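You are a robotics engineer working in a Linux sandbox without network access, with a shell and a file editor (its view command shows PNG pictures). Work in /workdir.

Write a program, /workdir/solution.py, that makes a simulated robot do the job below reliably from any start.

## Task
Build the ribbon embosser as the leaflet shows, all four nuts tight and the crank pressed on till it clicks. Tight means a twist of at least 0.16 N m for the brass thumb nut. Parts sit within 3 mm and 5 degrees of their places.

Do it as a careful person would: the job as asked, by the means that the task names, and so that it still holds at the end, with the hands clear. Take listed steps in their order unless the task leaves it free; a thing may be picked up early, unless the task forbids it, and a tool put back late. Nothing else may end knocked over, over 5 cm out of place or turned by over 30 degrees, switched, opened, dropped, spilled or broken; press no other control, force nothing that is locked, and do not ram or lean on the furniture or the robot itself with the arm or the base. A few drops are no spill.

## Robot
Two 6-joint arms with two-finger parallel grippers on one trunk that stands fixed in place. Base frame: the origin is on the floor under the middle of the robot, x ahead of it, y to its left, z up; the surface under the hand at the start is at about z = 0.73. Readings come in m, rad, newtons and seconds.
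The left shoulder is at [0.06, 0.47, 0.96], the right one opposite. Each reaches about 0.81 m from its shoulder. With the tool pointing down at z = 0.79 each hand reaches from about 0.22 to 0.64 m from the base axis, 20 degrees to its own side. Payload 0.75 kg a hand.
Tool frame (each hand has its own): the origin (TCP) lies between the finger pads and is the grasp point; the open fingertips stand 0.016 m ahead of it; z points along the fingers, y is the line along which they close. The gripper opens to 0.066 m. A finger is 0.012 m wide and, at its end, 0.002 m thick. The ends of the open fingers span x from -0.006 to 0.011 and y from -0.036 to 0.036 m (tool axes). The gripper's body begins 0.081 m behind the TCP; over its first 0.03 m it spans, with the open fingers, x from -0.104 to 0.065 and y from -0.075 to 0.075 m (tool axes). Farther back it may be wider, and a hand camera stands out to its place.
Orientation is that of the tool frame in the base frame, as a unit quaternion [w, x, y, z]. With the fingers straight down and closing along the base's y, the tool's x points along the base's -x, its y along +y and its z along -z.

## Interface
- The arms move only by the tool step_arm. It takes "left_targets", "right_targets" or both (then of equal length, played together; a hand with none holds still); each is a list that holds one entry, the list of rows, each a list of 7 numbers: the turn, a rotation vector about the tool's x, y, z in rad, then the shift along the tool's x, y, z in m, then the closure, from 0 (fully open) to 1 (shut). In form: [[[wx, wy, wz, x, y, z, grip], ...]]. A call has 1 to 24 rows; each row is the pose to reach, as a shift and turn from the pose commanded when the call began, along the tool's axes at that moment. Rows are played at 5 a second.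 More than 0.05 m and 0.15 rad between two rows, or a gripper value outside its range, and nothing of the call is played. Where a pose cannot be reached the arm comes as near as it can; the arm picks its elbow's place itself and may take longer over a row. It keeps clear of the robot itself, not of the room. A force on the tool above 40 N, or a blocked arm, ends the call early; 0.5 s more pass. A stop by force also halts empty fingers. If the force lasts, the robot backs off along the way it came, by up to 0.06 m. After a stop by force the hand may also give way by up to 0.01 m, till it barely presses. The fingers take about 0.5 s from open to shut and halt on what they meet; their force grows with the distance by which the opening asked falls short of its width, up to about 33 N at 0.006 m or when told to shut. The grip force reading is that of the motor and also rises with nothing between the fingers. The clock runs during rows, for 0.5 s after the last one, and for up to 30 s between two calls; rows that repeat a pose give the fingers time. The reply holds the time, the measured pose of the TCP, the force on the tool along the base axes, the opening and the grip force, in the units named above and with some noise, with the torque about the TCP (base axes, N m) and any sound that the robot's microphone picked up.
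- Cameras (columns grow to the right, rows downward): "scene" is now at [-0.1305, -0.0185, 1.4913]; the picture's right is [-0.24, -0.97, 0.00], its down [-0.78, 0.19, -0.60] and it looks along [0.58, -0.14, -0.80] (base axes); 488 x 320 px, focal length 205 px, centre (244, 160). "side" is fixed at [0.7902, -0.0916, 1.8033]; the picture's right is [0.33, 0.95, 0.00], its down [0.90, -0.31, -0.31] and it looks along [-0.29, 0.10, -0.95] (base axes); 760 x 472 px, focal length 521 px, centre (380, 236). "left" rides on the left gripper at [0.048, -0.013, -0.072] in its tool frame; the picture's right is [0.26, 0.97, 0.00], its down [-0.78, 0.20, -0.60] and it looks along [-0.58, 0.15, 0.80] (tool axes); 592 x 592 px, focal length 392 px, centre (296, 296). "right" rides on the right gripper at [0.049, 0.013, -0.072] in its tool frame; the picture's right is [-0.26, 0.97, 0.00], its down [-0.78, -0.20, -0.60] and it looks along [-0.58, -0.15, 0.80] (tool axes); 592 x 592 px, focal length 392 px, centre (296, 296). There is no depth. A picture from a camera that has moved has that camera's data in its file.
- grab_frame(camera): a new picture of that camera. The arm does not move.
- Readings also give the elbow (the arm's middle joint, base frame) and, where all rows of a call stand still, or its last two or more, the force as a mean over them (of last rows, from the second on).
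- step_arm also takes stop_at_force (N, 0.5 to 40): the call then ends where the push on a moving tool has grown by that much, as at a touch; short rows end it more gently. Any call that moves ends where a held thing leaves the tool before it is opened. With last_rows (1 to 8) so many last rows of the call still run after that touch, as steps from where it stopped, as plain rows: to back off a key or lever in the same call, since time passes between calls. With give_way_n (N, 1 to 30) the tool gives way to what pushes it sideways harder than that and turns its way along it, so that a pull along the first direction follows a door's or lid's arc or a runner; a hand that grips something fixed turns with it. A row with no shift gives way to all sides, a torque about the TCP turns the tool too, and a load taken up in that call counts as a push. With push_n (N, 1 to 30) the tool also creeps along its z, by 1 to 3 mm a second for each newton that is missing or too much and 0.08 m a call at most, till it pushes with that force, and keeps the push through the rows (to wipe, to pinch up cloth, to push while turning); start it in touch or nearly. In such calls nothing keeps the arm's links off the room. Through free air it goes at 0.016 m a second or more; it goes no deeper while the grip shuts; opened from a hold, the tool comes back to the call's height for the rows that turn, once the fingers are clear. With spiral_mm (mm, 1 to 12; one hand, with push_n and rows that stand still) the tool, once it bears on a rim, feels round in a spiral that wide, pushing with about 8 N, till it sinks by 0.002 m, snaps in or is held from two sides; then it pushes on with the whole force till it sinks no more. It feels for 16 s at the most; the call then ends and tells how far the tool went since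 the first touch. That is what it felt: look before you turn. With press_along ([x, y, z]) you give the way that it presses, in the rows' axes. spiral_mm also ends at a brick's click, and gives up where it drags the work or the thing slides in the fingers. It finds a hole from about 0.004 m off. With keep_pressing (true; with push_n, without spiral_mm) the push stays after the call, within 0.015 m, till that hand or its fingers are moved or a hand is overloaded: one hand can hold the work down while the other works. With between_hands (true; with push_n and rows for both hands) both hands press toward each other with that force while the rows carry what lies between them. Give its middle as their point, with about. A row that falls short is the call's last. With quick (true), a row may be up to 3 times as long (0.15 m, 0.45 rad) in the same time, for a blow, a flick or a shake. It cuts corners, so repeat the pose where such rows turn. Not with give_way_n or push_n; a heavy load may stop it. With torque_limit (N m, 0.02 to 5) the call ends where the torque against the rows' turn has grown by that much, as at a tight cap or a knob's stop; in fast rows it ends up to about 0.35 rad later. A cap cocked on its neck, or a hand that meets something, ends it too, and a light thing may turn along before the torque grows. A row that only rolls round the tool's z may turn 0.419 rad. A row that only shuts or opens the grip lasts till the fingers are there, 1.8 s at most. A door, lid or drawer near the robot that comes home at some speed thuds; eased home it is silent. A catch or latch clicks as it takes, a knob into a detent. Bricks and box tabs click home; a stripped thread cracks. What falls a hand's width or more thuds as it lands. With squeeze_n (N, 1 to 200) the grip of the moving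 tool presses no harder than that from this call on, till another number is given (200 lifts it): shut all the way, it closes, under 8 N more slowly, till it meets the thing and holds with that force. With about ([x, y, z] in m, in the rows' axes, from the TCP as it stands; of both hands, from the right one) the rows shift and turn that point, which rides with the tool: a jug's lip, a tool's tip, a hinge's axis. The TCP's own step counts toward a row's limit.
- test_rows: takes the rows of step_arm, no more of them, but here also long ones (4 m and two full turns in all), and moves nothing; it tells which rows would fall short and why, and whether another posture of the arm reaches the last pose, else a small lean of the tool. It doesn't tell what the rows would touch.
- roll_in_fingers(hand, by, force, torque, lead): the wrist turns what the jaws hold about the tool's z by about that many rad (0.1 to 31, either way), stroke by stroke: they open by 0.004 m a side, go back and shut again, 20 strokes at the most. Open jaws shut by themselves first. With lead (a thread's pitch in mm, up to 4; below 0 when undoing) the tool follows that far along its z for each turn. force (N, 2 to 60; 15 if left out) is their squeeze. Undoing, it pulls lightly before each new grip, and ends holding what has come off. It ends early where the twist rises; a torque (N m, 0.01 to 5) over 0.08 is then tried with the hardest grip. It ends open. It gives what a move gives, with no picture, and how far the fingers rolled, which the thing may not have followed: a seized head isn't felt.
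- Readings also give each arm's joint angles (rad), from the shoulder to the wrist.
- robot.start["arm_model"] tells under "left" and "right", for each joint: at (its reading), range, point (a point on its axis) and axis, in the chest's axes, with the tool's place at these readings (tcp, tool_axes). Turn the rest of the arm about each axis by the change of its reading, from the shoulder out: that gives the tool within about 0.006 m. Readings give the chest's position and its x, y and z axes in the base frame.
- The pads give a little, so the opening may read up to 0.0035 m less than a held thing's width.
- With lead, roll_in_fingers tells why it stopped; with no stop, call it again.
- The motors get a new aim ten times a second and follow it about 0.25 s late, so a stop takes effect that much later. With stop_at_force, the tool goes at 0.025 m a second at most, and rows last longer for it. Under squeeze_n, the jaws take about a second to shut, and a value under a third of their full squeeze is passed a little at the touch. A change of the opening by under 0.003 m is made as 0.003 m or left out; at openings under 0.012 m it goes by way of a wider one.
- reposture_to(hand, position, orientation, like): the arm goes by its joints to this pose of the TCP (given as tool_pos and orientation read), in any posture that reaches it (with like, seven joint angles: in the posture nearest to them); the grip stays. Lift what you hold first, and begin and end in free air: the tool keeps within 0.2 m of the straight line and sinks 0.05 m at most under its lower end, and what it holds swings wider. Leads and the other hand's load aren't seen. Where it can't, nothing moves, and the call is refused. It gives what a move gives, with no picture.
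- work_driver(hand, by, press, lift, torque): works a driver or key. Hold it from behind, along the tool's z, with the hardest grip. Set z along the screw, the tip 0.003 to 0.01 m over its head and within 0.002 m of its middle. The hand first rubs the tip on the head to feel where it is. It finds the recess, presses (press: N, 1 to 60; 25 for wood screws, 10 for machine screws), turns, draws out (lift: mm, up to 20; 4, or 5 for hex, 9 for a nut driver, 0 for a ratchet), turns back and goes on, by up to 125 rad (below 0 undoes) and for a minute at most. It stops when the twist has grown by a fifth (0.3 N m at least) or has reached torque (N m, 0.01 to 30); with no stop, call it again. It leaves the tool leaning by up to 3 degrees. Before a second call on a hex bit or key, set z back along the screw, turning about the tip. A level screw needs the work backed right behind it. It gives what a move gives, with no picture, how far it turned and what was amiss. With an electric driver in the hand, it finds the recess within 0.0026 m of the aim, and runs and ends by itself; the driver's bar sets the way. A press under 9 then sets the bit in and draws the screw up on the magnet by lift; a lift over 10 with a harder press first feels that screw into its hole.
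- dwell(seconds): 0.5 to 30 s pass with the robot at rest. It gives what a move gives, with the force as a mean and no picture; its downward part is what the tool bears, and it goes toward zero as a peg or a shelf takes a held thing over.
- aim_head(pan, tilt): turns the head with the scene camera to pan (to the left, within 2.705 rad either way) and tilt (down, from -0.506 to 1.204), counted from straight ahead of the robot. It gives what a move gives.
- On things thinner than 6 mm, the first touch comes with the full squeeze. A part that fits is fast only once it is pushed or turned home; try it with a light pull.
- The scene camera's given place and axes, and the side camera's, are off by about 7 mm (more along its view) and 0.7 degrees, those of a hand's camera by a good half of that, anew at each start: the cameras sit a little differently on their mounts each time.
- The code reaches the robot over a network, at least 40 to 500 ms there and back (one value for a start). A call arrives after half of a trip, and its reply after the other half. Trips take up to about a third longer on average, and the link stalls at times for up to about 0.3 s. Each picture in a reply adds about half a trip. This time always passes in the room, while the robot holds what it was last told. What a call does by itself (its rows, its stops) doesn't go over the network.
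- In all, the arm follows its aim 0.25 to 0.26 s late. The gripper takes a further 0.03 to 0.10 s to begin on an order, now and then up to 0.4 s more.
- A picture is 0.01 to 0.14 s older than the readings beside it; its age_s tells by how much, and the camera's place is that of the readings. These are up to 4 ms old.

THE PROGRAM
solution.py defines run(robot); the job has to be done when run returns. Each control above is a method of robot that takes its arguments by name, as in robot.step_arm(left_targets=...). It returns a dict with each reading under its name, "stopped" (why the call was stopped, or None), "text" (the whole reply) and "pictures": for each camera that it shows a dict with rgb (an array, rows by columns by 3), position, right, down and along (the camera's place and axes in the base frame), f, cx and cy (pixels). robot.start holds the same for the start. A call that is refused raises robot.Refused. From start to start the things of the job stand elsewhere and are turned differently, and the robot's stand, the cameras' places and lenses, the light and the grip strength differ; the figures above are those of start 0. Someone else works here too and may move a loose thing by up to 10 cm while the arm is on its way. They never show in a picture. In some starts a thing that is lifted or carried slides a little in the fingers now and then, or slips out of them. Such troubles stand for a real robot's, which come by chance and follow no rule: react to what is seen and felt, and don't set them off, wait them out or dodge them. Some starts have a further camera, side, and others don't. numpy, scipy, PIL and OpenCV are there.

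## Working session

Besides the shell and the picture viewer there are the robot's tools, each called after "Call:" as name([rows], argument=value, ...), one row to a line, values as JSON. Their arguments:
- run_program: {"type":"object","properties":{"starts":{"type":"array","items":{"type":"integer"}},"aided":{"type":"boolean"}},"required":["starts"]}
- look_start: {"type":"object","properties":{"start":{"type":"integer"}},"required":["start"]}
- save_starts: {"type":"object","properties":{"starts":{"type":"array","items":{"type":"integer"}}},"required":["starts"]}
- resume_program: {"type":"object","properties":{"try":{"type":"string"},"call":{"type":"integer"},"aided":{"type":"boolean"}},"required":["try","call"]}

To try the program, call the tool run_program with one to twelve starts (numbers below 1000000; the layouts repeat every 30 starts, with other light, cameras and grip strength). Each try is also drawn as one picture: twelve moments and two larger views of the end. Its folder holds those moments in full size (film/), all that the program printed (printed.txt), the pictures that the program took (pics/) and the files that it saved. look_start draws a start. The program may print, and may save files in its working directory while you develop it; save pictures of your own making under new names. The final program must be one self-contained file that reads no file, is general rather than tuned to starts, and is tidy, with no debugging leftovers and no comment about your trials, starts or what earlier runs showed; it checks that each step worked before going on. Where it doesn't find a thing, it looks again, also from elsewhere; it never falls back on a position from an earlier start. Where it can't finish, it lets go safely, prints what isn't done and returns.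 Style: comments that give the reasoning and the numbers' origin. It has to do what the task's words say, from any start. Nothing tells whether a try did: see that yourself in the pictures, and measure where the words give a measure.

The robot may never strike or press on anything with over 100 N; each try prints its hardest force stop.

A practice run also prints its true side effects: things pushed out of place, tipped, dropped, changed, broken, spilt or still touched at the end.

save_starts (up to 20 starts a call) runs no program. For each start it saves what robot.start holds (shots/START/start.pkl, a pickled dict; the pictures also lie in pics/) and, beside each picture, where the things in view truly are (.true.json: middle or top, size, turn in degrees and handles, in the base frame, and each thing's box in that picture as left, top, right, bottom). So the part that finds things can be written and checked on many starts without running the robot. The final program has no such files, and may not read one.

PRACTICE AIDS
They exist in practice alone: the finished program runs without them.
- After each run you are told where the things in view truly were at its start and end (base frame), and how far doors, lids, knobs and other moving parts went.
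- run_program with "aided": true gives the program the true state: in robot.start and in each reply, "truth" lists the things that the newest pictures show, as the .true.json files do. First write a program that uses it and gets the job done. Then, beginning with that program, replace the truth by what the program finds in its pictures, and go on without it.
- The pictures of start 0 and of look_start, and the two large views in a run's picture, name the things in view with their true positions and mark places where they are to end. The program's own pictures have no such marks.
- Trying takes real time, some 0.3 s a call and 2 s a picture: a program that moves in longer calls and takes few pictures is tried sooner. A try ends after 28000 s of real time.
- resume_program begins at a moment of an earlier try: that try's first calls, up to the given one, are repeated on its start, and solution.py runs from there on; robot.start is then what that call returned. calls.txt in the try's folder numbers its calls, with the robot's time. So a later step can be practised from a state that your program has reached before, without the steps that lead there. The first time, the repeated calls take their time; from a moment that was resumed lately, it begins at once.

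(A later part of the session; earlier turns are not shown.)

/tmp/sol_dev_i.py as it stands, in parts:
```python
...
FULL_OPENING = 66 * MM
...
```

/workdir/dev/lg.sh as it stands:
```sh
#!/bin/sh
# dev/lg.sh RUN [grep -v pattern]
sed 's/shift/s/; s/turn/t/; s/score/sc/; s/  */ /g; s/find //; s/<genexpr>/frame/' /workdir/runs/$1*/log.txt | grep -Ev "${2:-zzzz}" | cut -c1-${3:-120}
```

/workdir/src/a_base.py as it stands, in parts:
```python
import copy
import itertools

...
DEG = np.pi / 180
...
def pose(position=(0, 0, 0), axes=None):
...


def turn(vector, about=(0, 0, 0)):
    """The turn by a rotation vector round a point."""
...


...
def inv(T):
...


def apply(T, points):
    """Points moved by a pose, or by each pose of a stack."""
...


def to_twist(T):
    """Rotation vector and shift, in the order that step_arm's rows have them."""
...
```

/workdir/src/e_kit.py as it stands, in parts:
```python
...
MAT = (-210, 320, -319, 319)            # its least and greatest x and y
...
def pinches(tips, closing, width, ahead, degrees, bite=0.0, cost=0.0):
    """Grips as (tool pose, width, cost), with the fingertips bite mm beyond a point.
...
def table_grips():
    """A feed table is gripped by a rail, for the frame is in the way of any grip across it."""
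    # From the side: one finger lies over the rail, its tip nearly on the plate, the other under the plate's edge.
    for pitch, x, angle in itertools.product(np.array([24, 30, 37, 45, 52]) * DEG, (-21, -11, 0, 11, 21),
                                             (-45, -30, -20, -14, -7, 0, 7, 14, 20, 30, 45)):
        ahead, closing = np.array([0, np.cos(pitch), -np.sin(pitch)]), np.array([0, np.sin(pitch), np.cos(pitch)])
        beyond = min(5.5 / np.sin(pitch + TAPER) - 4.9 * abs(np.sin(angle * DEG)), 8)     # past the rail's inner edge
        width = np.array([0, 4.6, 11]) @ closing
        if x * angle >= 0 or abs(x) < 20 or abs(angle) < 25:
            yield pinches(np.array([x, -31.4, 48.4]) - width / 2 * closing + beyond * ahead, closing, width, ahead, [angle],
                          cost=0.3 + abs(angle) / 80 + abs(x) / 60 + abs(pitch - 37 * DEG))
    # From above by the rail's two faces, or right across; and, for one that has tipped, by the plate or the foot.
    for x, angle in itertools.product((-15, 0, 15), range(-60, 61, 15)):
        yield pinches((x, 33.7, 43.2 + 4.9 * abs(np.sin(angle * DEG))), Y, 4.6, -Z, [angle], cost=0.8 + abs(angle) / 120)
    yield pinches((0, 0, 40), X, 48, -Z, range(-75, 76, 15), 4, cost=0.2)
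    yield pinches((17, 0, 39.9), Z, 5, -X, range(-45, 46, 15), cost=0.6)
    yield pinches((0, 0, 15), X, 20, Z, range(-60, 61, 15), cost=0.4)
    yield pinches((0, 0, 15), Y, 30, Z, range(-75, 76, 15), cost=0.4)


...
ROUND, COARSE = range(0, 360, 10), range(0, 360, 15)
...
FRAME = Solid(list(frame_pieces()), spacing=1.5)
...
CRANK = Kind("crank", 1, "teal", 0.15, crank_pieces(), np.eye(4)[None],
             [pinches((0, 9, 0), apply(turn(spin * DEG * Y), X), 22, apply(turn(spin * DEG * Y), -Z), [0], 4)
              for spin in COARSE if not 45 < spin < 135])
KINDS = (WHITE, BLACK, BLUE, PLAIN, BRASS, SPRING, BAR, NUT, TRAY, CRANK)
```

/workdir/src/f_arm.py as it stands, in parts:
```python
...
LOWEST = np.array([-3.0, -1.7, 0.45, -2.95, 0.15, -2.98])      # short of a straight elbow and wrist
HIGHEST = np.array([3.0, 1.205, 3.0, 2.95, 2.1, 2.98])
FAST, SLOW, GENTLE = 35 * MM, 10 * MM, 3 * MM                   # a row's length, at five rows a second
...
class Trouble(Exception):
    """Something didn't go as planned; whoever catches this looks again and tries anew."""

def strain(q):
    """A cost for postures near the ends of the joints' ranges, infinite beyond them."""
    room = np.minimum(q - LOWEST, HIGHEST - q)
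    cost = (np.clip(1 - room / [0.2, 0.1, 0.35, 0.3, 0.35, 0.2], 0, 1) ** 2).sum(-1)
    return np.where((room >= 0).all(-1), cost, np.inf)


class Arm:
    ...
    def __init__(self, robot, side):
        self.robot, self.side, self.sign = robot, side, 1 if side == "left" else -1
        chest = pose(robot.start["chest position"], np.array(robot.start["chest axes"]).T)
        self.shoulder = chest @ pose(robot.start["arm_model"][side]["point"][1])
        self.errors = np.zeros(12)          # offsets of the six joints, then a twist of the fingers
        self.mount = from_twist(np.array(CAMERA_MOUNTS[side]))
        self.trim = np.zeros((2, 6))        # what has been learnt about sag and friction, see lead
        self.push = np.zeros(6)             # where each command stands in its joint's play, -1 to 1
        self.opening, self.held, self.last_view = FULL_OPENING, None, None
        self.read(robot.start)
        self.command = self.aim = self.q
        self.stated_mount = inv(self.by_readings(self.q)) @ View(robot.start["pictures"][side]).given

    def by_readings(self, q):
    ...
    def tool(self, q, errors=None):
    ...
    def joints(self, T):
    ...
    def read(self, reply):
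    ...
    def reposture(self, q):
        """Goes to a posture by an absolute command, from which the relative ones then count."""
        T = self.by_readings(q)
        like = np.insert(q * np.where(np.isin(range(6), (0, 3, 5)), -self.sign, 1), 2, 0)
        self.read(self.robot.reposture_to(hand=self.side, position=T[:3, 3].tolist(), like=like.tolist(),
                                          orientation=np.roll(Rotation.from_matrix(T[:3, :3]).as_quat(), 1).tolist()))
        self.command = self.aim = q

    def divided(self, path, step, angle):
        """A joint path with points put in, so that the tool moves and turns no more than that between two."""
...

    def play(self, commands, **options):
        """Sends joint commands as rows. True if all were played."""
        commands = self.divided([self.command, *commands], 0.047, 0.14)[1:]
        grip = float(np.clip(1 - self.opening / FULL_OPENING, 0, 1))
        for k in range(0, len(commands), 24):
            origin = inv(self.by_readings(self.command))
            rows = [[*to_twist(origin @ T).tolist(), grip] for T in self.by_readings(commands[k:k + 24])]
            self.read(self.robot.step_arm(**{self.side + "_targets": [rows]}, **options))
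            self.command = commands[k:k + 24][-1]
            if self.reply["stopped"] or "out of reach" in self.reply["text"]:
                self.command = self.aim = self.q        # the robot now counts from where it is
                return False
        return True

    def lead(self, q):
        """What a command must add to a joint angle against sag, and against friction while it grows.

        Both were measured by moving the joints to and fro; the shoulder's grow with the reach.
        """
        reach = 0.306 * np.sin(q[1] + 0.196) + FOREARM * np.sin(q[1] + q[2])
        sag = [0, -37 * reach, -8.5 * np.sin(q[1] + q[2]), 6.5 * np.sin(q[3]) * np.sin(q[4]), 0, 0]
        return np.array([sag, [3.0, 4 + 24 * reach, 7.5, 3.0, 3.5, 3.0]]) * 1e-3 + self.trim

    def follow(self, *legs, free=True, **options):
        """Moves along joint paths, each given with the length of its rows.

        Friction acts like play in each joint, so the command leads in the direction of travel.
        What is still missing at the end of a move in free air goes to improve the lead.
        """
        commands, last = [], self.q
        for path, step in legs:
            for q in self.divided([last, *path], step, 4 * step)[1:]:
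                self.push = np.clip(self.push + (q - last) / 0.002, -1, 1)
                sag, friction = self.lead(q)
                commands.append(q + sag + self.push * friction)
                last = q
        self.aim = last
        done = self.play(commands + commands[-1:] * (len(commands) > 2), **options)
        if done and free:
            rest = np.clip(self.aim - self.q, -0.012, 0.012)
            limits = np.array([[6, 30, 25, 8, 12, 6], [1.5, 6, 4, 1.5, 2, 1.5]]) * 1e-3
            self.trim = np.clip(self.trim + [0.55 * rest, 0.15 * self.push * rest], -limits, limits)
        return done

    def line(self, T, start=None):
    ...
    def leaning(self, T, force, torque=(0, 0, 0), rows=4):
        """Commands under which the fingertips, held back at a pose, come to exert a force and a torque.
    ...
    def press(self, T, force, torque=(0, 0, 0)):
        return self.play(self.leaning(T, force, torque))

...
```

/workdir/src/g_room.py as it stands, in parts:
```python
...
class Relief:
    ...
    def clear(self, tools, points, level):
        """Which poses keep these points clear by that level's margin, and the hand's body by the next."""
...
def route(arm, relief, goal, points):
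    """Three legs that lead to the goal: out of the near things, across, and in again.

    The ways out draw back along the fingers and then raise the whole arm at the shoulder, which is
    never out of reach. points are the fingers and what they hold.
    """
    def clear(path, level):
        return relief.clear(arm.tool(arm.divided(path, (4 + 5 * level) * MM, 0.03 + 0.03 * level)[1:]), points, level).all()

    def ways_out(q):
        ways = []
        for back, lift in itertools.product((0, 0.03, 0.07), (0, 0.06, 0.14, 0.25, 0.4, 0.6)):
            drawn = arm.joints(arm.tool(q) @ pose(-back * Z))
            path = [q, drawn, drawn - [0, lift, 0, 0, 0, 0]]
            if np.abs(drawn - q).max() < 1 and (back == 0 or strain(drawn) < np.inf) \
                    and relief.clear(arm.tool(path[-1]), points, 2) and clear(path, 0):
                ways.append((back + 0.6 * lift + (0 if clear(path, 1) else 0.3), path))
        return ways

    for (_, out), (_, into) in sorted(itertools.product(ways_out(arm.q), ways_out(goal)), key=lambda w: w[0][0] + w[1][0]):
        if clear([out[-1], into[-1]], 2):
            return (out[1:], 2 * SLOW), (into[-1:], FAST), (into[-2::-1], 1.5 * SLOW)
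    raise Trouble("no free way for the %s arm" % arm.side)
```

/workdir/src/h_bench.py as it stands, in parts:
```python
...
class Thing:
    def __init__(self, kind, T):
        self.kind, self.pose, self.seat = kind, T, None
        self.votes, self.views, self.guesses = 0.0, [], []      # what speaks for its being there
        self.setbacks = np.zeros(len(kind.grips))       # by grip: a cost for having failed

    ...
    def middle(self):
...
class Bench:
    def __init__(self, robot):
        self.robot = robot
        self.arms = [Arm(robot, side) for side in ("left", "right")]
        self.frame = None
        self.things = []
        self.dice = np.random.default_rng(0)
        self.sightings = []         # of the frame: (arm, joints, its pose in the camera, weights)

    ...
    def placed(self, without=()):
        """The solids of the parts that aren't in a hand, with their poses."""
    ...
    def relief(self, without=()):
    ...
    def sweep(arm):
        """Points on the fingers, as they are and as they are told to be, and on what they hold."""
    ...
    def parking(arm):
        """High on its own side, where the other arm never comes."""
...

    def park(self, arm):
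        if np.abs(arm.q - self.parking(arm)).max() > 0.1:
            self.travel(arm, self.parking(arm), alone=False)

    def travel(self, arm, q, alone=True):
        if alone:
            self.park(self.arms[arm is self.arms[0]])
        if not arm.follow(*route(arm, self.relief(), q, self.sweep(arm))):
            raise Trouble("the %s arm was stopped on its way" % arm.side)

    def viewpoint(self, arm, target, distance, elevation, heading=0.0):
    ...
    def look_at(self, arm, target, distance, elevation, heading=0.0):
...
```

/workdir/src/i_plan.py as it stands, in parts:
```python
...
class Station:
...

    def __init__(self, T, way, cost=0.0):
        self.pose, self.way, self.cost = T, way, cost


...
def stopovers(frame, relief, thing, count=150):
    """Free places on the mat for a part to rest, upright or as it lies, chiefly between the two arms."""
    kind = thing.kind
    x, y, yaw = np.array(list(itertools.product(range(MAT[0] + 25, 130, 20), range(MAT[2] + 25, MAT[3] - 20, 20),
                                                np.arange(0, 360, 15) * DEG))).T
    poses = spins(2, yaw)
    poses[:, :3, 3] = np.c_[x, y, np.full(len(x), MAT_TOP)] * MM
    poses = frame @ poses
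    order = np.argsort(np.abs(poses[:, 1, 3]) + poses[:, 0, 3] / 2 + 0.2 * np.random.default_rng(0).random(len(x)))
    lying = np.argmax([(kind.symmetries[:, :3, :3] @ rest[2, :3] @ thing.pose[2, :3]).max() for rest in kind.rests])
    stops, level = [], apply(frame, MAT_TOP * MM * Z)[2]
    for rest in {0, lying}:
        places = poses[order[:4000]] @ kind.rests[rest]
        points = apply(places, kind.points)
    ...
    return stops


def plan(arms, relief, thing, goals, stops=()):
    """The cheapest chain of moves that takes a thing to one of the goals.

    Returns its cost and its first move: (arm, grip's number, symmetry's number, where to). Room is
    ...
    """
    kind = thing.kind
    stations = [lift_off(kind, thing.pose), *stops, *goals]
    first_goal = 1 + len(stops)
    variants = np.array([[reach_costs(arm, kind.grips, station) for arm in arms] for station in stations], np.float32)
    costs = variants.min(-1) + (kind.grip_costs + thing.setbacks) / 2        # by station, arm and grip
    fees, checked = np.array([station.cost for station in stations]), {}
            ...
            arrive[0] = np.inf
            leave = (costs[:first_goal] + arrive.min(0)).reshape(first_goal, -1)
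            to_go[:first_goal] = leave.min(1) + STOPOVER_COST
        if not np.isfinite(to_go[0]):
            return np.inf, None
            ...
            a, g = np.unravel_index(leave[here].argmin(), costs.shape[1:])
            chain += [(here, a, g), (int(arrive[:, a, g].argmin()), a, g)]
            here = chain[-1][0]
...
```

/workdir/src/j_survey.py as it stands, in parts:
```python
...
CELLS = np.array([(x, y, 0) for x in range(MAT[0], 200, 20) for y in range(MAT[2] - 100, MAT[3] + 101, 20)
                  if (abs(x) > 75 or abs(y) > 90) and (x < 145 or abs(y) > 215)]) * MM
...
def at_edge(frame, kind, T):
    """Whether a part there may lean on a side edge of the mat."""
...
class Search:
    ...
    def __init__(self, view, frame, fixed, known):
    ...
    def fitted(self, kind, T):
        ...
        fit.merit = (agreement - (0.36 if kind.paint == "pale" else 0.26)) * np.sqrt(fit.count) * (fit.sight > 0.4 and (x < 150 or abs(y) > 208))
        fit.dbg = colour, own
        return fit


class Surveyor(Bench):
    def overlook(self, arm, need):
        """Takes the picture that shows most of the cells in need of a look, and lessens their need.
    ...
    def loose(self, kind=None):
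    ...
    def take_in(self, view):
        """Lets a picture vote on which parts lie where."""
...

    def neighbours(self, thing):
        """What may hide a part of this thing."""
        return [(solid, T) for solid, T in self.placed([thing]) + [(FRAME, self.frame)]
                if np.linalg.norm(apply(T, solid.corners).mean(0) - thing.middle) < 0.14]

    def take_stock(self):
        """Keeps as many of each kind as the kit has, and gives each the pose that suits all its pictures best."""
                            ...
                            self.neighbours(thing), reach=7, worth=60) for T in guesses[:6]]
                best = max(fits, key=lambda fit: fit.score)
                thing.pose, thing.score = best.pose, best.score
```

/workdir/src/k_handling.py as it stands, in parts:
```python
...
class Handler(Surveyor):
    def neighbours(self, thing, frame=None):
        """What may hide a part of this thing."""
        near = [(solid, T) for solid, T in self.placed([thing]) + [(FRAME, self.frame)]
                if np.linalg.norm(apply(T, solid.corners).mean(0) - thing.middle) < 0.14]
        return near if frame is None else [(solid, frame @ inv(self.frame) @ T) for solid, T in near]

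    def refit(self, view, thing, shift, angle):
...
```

```bash
cd /workdir; dev/lg.sh 021 "zzz" 150 | sed -n '1,200p' | awk '$1>=304' | cut -c1-130 | head -60; tail -32 runs/022_start24/solution.py; dev/lg.sh 022 "grip width" 130 | grep -E "stroke|shut" | sed -n '1,6p;26,36p'
```

```text
304 PLAN left bridge bar 0.59 right 3 goal
307 refit sc 0.92 n 263 s [-0.76 -1.74 -0.54] t [ 0.06 0.13 -0.18]
309 refit sc 0.84 n 286 s [-0.37 -0.12 -0.11] t [0.01 0.02 0.02]
312 grip width 17.0 force 30.9 miss [-0.2 0.04 -0.72] lean 20
314 check_hold sc 0.64 n 224 s [-0.67 -0.44 -0.19] t [ 0.03 0.19 -0.09]
314 check_hold sc 0.71 n 222 s [-0.71 -0.41 -0.19] t [-0.19 1.25 -0.08]
318 check_hold sc 0.61 n 219 s [-0.11 -0.08 0.84] t [0.16 0.07 0.11]
318 check_hold sc 0.77 n 214 s [ 0.21 -0.24 0.46] t [0.84 4.34 0.7 ]
318 frame_as_seen sc 0.43 n 645 s [-0.18 0.8 0.11] t [ 0. -0. -0.]
320 check_hold sc 0.74 n 221 s [-0.11 0.2 -0.16] t [ 0.05 -0.01 -0.28]
320 check_hold sc 0.73 n 173 s [-0.16 0.1 -0.09] t [-0.68 -0.74 -0.37]
320 frame_as_seen sc 0.38 n 504 s [-0.11 0.46 0.11] t [ 0. -0.01 -0. ]
323 poke [0. 0.] miss [ 1.32 -1.18 -0.76]
324 insert -2.0 miss [ 0.61 -1.1 -4.05]
327 frame_as_seen sc 0.30 n 978 s [-0.36 0.08 0.05] t [ 0.01 -0.01 0.01]
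327 is_home sc 0.91 n 247 s [ 0.62 0.51 -0.27] t [-0.34 -0.12 0.81]
327 home? 0.9143010076559337 [0.34 0.12 0.81] [-0.62 -0.51 -0.27]
327 PLAN right bridge bar 0.0 right 0 goal
329 refit sc 0.88 n 212 s [-0.47 -1.19 0.63] t [-0. -0.02 -0.35]
331 refit sc 0.70 n 293 s [-0.11 0.38 -0.15] t [0.03 0. 0.02]
335 grip width 17.0 force 30.8 miss [-0.07 0.65 0.39] lean 0
337 check_hold sc 0.71 n 224 s [-0.72 -0.03 0.76] t [ 0.06 0.01 -0.15]
337 check_hold sc 0.69 n 226 s [-0.73 -0.05 1.3 ] t [ 0.66 -1.4 -0.31]
340 check_hold sc 0.59 n 225 s [-0.01 -0.18 0.2 ] t [-0.03 0.06 0.37]
340 check_hold sc 0.62 n 224 s [-0. -0.22 0.19] t [-0.45 0.1 0.48]
340 frame_as_seen sc 0.43 n 504 s [-0.46 0.19 0.15] t [ 0.02 -0.01 -0.02]
342 check_hold sc 0.61 n 224 s [0. 0.02 0.01] t [0. 0.05 0.05]
342 check_hold sc 0.63 n 224 s [-0.08 0.08 0.22] t [ 0.13 0.36 -0.01]
342 frame_as_seen sc 0.42 n 493 s [-0.75 0.03 0.24] t [ 0.02 -0.01 -0.01]
345 poke [0. 0.] miss [-0.06 -0.33 -0.6 ]
346 insert -2.0 miss [-0.26 -0.83 -2.91]
349 frame_as_seen sc 0.33 n 777 s [ 0.2 0.57 -0.12] t [-0.03 0. 0. ]
349 is_home sc 0.74 n 259 s [ 0.74 -0.27 -0.37] t [-0.69 -4.18 0.3 ]
349 home? 0.7415794567768165 [0.66 4.18 0.3 ] [-0.74 0.27 -0.37]
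349 SAVED s12 349
349 PLAN near right nut 0.0 right 0 goal
352 refit sc 0.58 n 150 s [-1.13 -0.68 -0.16] t [ 0.09 0.09 -0.48]
354 refit sc 0.50 n 167 s [-0.55 0.37 -0.4 ] t [0. 0. 0.01]
357 grip width 22.4 force 31.2 miss [0.26 1.74 0.23] lean 0
359 check_hold sc 0.38 n 123 s [-0.24 0.67 -0.04] t [0.07 0.07 0.01]
359 check_hold sc 0.44 n 125 s [-0.62 1. -0.74] t [0.96 1.28 0.19]
360 SAVED nut 360
361 check_hold sc 0.42 n 125 s [-0.03 -0.13 0.12] t [ 0.02 -0.03 0.01]
361 check_hold sc 0.42 n 125 s [-0.03 -0.21 0.26] t [-0.16 -0.35 0.17]
361 frame_as_seen sc 0.50 n 872 s [-0.84 -0.05 0.25] t [0.01 0.01 0. ]
363 check_hold sc 0.44 n 125 s [-0.1 -0.22 0.62] t [ 0.01 -0.03 0.01]
363 check_hold sc 0.45 n 125 s [-0.11 -0.27 0.74] t [-0.09 -0.46 0.15]
363 frame_as_seen sc 0.52 n 900 s [-0.95 -0.15 0.26] t [0.02 0.01 0. ]
365 14 [-24.08 -61.42 139.75] w 22.4 [1. 2.7 3.4] [-0.28 0.11 0. ]
366 12 [-24.4 -61.6 137.34] w 22.4 [2. 1.4 3.8] [-0.27 0.16 -0.02]
367 10 [-24.52 -61.52 136.25] w 22.4 [-1. -0.5 5.1] [-0.23 0.18 -0.04]
368 8 [-24.42 -61.42 136.25] w 22.4 [ 1.7 1.4 11.2] [-0.3 0.22 -0.04]
369 6 [-23.07 -60.75 132.63] w 22.4 [2.4 1.3 4.7] [-0.16 0.12 0.01]
370 [([0.432, -0.112, 0.874], -144.0, 1), ([0.361, -0.357, 0.745], 115.0, 0), ([0.254, -0.031, 0.745], -103.0, 0)]
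370 SAVED nuton 370
370 q [ 0.77 0.67 1.14 -0. 1.35 -0.28]
371 -15 [-22.91 -61.24 132.33] w 22.4 [-5.7 -6.5 -1.1] [ 0.24 -0.25 0.03]
372 -30 [-22.97 -61.39 132.33] w 22.4 [-4.1 -5.1 0.6] [-0.08 -0.1 0.04]
373 -45 [-22.69 -62.11 130.42] w 22.4 [16.3 14.4 -5. ] [-0.2 -0.12 0.07]
374 -60 [-22.98 -62.47 130.2 ] w 22.4 [17.9 16.2 -5.4] [-0.31 0.08 0.08]
        if k is None: continue
        c=np.array(t['centre']);yaw=t['yaw']*DEG+(np.pi/2 if k in(WHITE,BLACK,BLUE,TRAY,BAR) else 0)
        T=pose(c) if k is PLAIN else pose(c+[0,.011,0]) if k is BRASS else pose([c[0],c[1],t['foot_top_z'][0]])@turn(yaw*Z)
        n=Thing(k,T)
        if all(np.linalg.norm(o.middle-n.middle)>0.012 for o in b.things): b.things.append(n)
def save(b,name): pickle.dump(snapshot(b),open('state_%s_%d.pkl'%(name,CALLS[0]),'wb'));log('SAVED',name,CALLS[0])
def begin(robot,cls):
    c=Counting(robot)
    if 'left' in robot.start.get('pictures',{}) and 'right' in robot.start['pictures'] and robot.start.get('clock',9)<1:
        b=_B[0]=cls(c);return b,False
    c.start=pickle.load(open('/workdir/shots/24/start.pkl','rb'));b=_B[0]=cls(c)
    f=open('/workdir/dev/resume.txt').read().strip()
    restore(b,pickle.load(open(f,'rb')));CALLS[0]=int(f.split('_')[-1][:-4]);return b,True
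def run(robot):
    b,resumed=begin(robot,Handler)
    seat=SEATS[15];a=b.arms[1];f=b.frame
    P=inv(f)@a.pose@a.held[1];log('now',apply(P,NUT.middle)*1e3,'q',a.q)
    c=apply(a.pose@a.held[1],NUT.middle)
    def nut():
        return [(np.round(np.array(t['centre'])*1e3,1).tolist(),t['yaw'],t['tilt']) for t in b.robot.truth if 'nut' in t['name'] and np.linalg.norm(np.array(t['centre'])-c)<0.03]
    def show(t):
        log(t,apply(inv(f)@a.pose@a.held[1],NUT.middle)*1e3,'w %.1f'%(a.width*1e3),*wrench(a),nut())
    T0=pose(-2*MM*Z)@a.pose;a.look();show('start')
    def arc(T,a0,a1): return a.joints(np.array([turn(x*DEG*Z,c)@T for x in np.linspace(a0,a1,13)]))
    a.follow((arc(T0,0,-90),SLOW*3),free=False);show('first')
    for k in range(22):
        z=a.pose[2,3];a.grip(0.033)
        T0=T0.copy();T0[2,3]=z
        a.follow((arc(T0,-90,60),SLOW*3));a.grip(0);show('  shut')
        a.follow((arc(pose(-0.5*MM*Z)@T0,60,-90),SLOW*3),free=False);show('stroke %d'%k)
    a.grip(0.033);a.look();show('end')
    log([t for t in b.robot.truth if 'nut' in t['name']][0])
377 shut [-24. -61.69 131.5 ] w 23.5 [ 4.4 3.2 -0.1] [ 0.14 -0.09 0. ] [([433.0, -112.0, 871.0], 129.0, 0)]
379 stroke 0 [-24.1 -62.83 130.94] w 22.4 [11.8 10.8 -0.5] [-0.31 0.1 0.07] [([433.0, -112.0, 871.0], -7.0, 0)]
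383 shut [-24.73 -60.73 131.5 ] w 23.8 [ 9.9 10. 0.5] [-0.12 0.14 -0.05] [([433.0, -112.0, 871.0], -7.0, 0)]
385 stroke 1 [-24.33 -62.65 130.94] w 23.5 [10.4 8.6 -0.1] [-0.25 0.02 0.05] [([433.0, -112.0, 870.0], -155.0, 0)]
389 shut [-23.78 -61.69 130.91] w 23.8 [12.6 13.1 -0.1] [-0.26 0.08 0.02] [([433.0, -112.0, 870.0], -155.0, 0)]
391 stroke 2 [-25.16 -62.13 130.75] w 23.8 [12.7 11.7 -1. ] [-0.26 0.05 0.07] [([433.0, -112.0, 870.0], 55.0, 0)]
451 stroke 12 [-24.54 -62.35 128.45] w 22.4 [12.7 11.6 0. ] [-0.36 0.16 0.11] [([433.0, -112.0, 866.0], 38.0, 0)]
455 shut [-24.04 -61.42 129.2 ] w 23.5 [5.2 5.2 0.6] [ 0.14 -0.09 -0.02] [([433.0, -112.0, 866.0], 38.0, 0)]
457 stroke 13 [-24.76 -62.16 128.25] w 23.5 [12.2 11.3 0.3] [-0.39 0.16 0.12] [([433.0, -112.0, 866.0], -109.0, 0)]
461 shut [-23.83 -61.47 127.8 ] w 23.8 [5.9 5.6 0.2] [ 0.06 -0.07 -0.02] [([433.0, -112.0, 866.0], -109.0, 0)]
463 stroke 14 [-22.97 -63.06 127.44] w 23.8 [14.6 13.1 0. ] [-0.3 0.2 0.34] [([433.0, -112.0, 865.0], -167.0, 0)]
467 shut [-23.74 -61.85 127.22] w 22.4 [13.2 12.2 0.2] [-0.28 0.07 0.13] [([433.0, -112.0, 865.0], -168.0, 0)]
469 stroke 15 [-20.78 -64.21 127.23] w 23.5 [15.6 12.2 -0.6] [-0.35 0.14 0.38] [([433.0, -112.0, 865.0], -169.0, 0)]
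473 shut [-24.26 -61.45 127.31] w 22.4 [ 4.7 4.6 -1.7] [ 0.12 -0.03 0.03] [([433.0, -112.0, 865.0], -169.0, 0)]
474 stroke 16 [ -9.92 -73.99 127.52] w 0.0 [ 0.4 0.7 -0.1] [-0.13 0.04 0.03] [([432.0, -112.0, 865.0], -170.0, 0)]
478 shut [-22.86 -58.95 138.34] w 0.0 [ 3.7 3.2 -3.9] [ 0.21 -0.19 -0.02] [([432.0, -112.0, 865.0], -170.0, 0)]
480 stroke 17 [-24.24 -59.13 133.2 ] w 0.0 [13.2 13.3 -1.7] [-0.13 0.21 0.01] [([432.0, -112.0, 865.0], -170.0, 0)]
```

```bash
cd /workdir; cp -r src /tmp/src_ctx4; python3 - <<'E'
import re
def sub(f,a,b,n=1):
    s=open(f).read(); assert a in s,(f,a); open(f,'w').write(s.replace(a,b,n))
f='src/f_arm.py'
sub(f,"HIGHEST = np.array([3.0, 1.205, 3.0,","HIGHEST = np.array([3.0, 1.22, 3.0,")
sub(f,"""        self.command = self.aim = self.q
        self.stated_mount""","""        self.origin = self.command = self.aim = self.q      # rows count from the origin
        self.adrift = False                 # whether a stop has made the origin unsure
        self.stated_mount""")
sub(f,"""        self.command = self.aim = q

    def divided""","""        self.origin = self.command = self.aim = q
        self.adrift = False

    def divided""")
s=open(f).read()
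a=s.index('    def play(self'); b=s.index('    def lead(self')
s=s[:a]+'''    def play(self, commands, **options):
        """Sends joint commands as rows."""
        commands = self.divided([self.origin, *np.minimum(commands, HIGHEST + [0.05, 0, 0.1, 0.1, 0.09, 0.07])], 0.047, 0.14)[1:]
        grip = float(np.clip(1 - self.opening / FULL_OPENING, 0, 1))
        for k in range(0, len(commands), 24):
            rows = [[*to_twist(T).tolist(), grip] for T in inv(self.by_readings(self.origin)) @ self.by_readings(commands[k:k + 24])]
            self.read(self.robot.step_arm(**{self.side + "_targets": [rows]}, **options))
            self.origin = self.command = commands[k:k + 24][-1]
            if self.reply["stopped"] or "out of reach" in self.reply["text"]:
                self.origin = self.aim = self.q         # the robot now counts from where it is
                self.command, self.adrift = self.q + self.lead(self.q)[0], True
                raise Stopped("the %s arm: %s" % (self.side, self.reply["stopped"] or "out of reach"))

'''+s[b:]
s=s.replace('''def strain(q):''','''class Stopped(Trouble):
    """The robot ended a move early."""


def strain(q):''')
s=s.replace('''        done = self.play(commands + commands[-1:] * (len(commands) > 2), **options)
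        if done and free:''','''        self.play(commands + commands[-1:] * (len(commands) > 2), **options)
        if free:''').replace('''-limits, limits)
        return done
''','''-limits, limits)
''').replace("        return self.play(self.leaning(T, force, torque))","        self.play(self.leaning(T, force, torque))")
s=s.replace("self.sightings","self.sightings")
open(f,'w').write(s)

f='src/g_room.py'
s=open(f).read()
a=s.index('    def ways_out(q):'); b=s.index('    for (_, out)')
s=s[:a]+'''    def ways_out(q, needs_must=False):
        ways = []
        for back, lift in itertools.product((0, 0.03, 0.07), (0, 0.06, 0.14, 0.25, 0.4, 0.6)):
            drawn = arm.joints(arm.tool(q) @ pose(-back * Z))
            path = [q, drawn, drawn - [0, lift, 0, 0, 0, 0]]
            if np.abs(drawn - q).max() < 1 and (back == 0 or strain(drawn) < np.inf) and relief.clear(arm.tool(path[-1]), points, 2):
                if clear(path, 0):
                    ways.append((back + 0.6 * lift + (0 if clear(path, 1) else 0.3), path))
                elif needs_must:        # a hand that is already hard by something leaves the way it came
                    ways.append((10 - 10 * back + lift, path))
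        return ways

'''+s[b:].replace("ways_out(arm.q)","ways_out(arm.q, True)")
open(f,'w').write(s)

f='src/h_bench.py'
sub(f,'''        if not arm.follow(*route(arm, self.relief(), q, self.sweep(arm))):
            raise Trouble("the %s arm was stopped on its way" % arm.side)
''','''        out, *onward = route(arm, self.relief(), q, self.sweep(arm))
        if arm.adrift:
            arm.follow(out, free=False)
            arm.reposture(arm.q + arm.lead(arm.q)[0])
            arm.follow(*onward)
        else:
            arm.follow(out, *onward)
''')
sub(f,'''        self.kind, self.pose, self.seat = kind, T, None
''','''        self.kind, self.pose = kind, T
        self.seat = None                                # once fitted: its pose in the frame
''')

f='src/e_kit.py'
sub(f,'''np.array([24, 30, 37, 45, 52]) * DEG, (-21, -11, 0, 11, 21),
                                             (-45, -30, -20, -14, -7, 0, 7, 14, 20, 30, 45)):''','''np.array([27, 33, 40, 50]) * DEG, (-22, -11, 0, 11, 22),
                                             (-45, -30, -22, -18, -14, -7, 0, 7, 14, 18, 22, 30, 45)):''')
sub(f,'''             [pinches((0, 9, 0), apply(turn(spin * DEG * Y), X), 22, apply(turn(spin * DEG * Y), -Z), [0], 4)
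              for spin in COARSE if not 45 < spin < 135])''','''             [pinches((0, 11, 0), apply(turn(spin * DEG * Y), X), 22, apply(turn(spin * DEG * Y), -Z), (-10, 0, 10), 2.5)
              for spin in (-20, -10, 0, 10, 20, 160, 170, 180, 190, 200)])''')

f='src/i_plan.py'
sub(f,'''    def __init__(self, T, way, cost=0.0):
        self.pose, self.way, self.cost = T, way, cost
''','''    def __init__(self, T, way, cost=0.0, drop=0.0):
        self.pose, self.way, self.cost, self.drop = T, way, cost, drop
''')
sub(f,'''    """Free places on the mat for a part to rest, upright or as it lies, chiefly between the two arms."""
    kind = thing.kind
    x, y, yaw = np.array(list(itertools.product(range(MAT[0] + 25, 130, 20),''','''    """Free places for a part to rest, upright or as it lies, chiefly between the two arms.

    They are on the mat's near half, for the far one has the cradles of the rollers and tables.
    """
    kind = thing.kind
    x, y, yaw = np.array(list(itertools.product(range(MAT[0] + 25, -55, 15),''')
sub(f,'''def plan(arms, relief, thing, goals, stops=()):
    """The cheapest chain of moves that takes a thing to one of the goals.
''','''def plan(arms, relief, thing, goals, stops=(), direct=True):
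    """The cheapest chain of moves that takes a thing to one of the goals, by a stop unless it may go direct.
''')
sub(f,'''            leave = (costs[:first_goal] + arrive.min(0)).reshape(first_goal, -1)
''','''            leave = (costs[:first_goal] + arrive.min(0)).reshape(first_goal, -1)
            leave[0] = (costs[0] + arrive[:first_reach].min(0)).ravel()
''')
sub(f,'''    first_goal = 1 + len(stops)
''','''    first_goal = 1 + len(stops)
    first_reach = len(stations) if direct else first_goal
''')
sub(f,"(int(arrive[:, a, g].argmin()), a, g)]","(int(arrive[:None if here else first_reach, a, g].argmin()), a, g)]")

f='src/j_survey.py'
sub(f,"        fit.dbg = colour, own\n","")
sub(f,'''    def neighbours(self, thing):
        """What may hide a part of this thing."""
        return [(solid, T) for solid, T in self.placed([thing]) + [(FRAME, self.frame)]
                if np.linalg.norm(apply(T, solid.corners).mean(0) - thing.middle) < 0.14]
''','''    def neighbours(self, thing, frame=None):
        """What may hide a part of this thing; shifted along with the frame if that is seen elsewhere."""
        near = [(solid, T) for solid, T in self.placed([thing]) + [(FRAME, self.frame)]
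                if np.linalg.norm(apply(T, solid.corners).mean(0) - thing.middle) < 0.14]
        return near if frame is None else [(solid, frame @ inv(self.frame) @ T) for solid, T in near]
''')
sub(f,'''                best = max(fits, key=lambda fit: fit.score)
                thing.pose, thing.score = best.pose, best.score
''','''                thing.pose = max(fits, key=lambda fit: fit.score).pose

    def survey(self, near=None):
        """Looks round a place, or else over the whole bench, until every part of the kit is accounted for."""
        for thing in self.loose():
            thing.votes = min(thing.votes, 3)
        for attempt in range(3):
            wanted = np.ones(len(CELLS), bool)
            if near is not None and attempt == 0:
                wanted = np.linalg.norm((apply(self.frame, CELLS) - near)[:, :2], axis=1) < 0.13
            for arm in sorted(self.arms, key=self.is_parked):
                need = np.where(wanted & (CELLS[:, 1] * arm.sign > -0.01), 1, 1e-6)
                for _ in range(7):
                    view = self.overlook(arm, need)
                    if view is None:
                        break
                    self.take_in(view)
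                # How a part leans on the mat's edge shows only when it is seen from a second side.
                for thing in self.loose():
                    if thing.guesses and thing.votes > 1 and at_edge(self.frame, thing.kind, thing.pose) and thing.middle[1] * arm.sign > 0:
                        with contextlib.suppress(Trouble):
                            self.take_in(self.look_at(arm, thing.middle, 0.17, 45 * DEG, self.dice.uniform(-0.5, 0.5)))
            self.take_stock()
            if len(self.things) == sum(kind.count for kind in KINDS):
                break
        for thing in self.things:
            thing.views, thing.guesses = [], []
''')
sub('src/a_base.py',"import copy\n","import contextlib\nimport copy\n")
sub('src/h_bench.py','''    def park(self, arm):
        if np.abs(arm.q - self.parking(arm)).max() > 0.1:
''','''    def is_parked(self, arm):
        return np.abs(arm.q - self.parking(arm)).max() < 0.1

    def park(self, arm):
        if not self.is_parked(arm):
''')
E
grep -n "dbg" dev/*.py | head
```

```text
dev/t_d2.py:11:    f=s.fitted(TRAY,U);print(f.score,f.weakest,f.dbg,f.merit,v.grain)
dev/t_dbg.py:10:    for f in sorted(near,key=lambda f:-f.score*np.sqrt(f.count))[:3]: print('   ',f.kind.name,f in s.found,'sc/weak/col/own/sight/merit',np.r_[f.score,f.weakest,f.dbg,f.sight,f.merit],f.count,apply(inv(v.frame)@f.pose,f.kind.middle)*1e3)
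```

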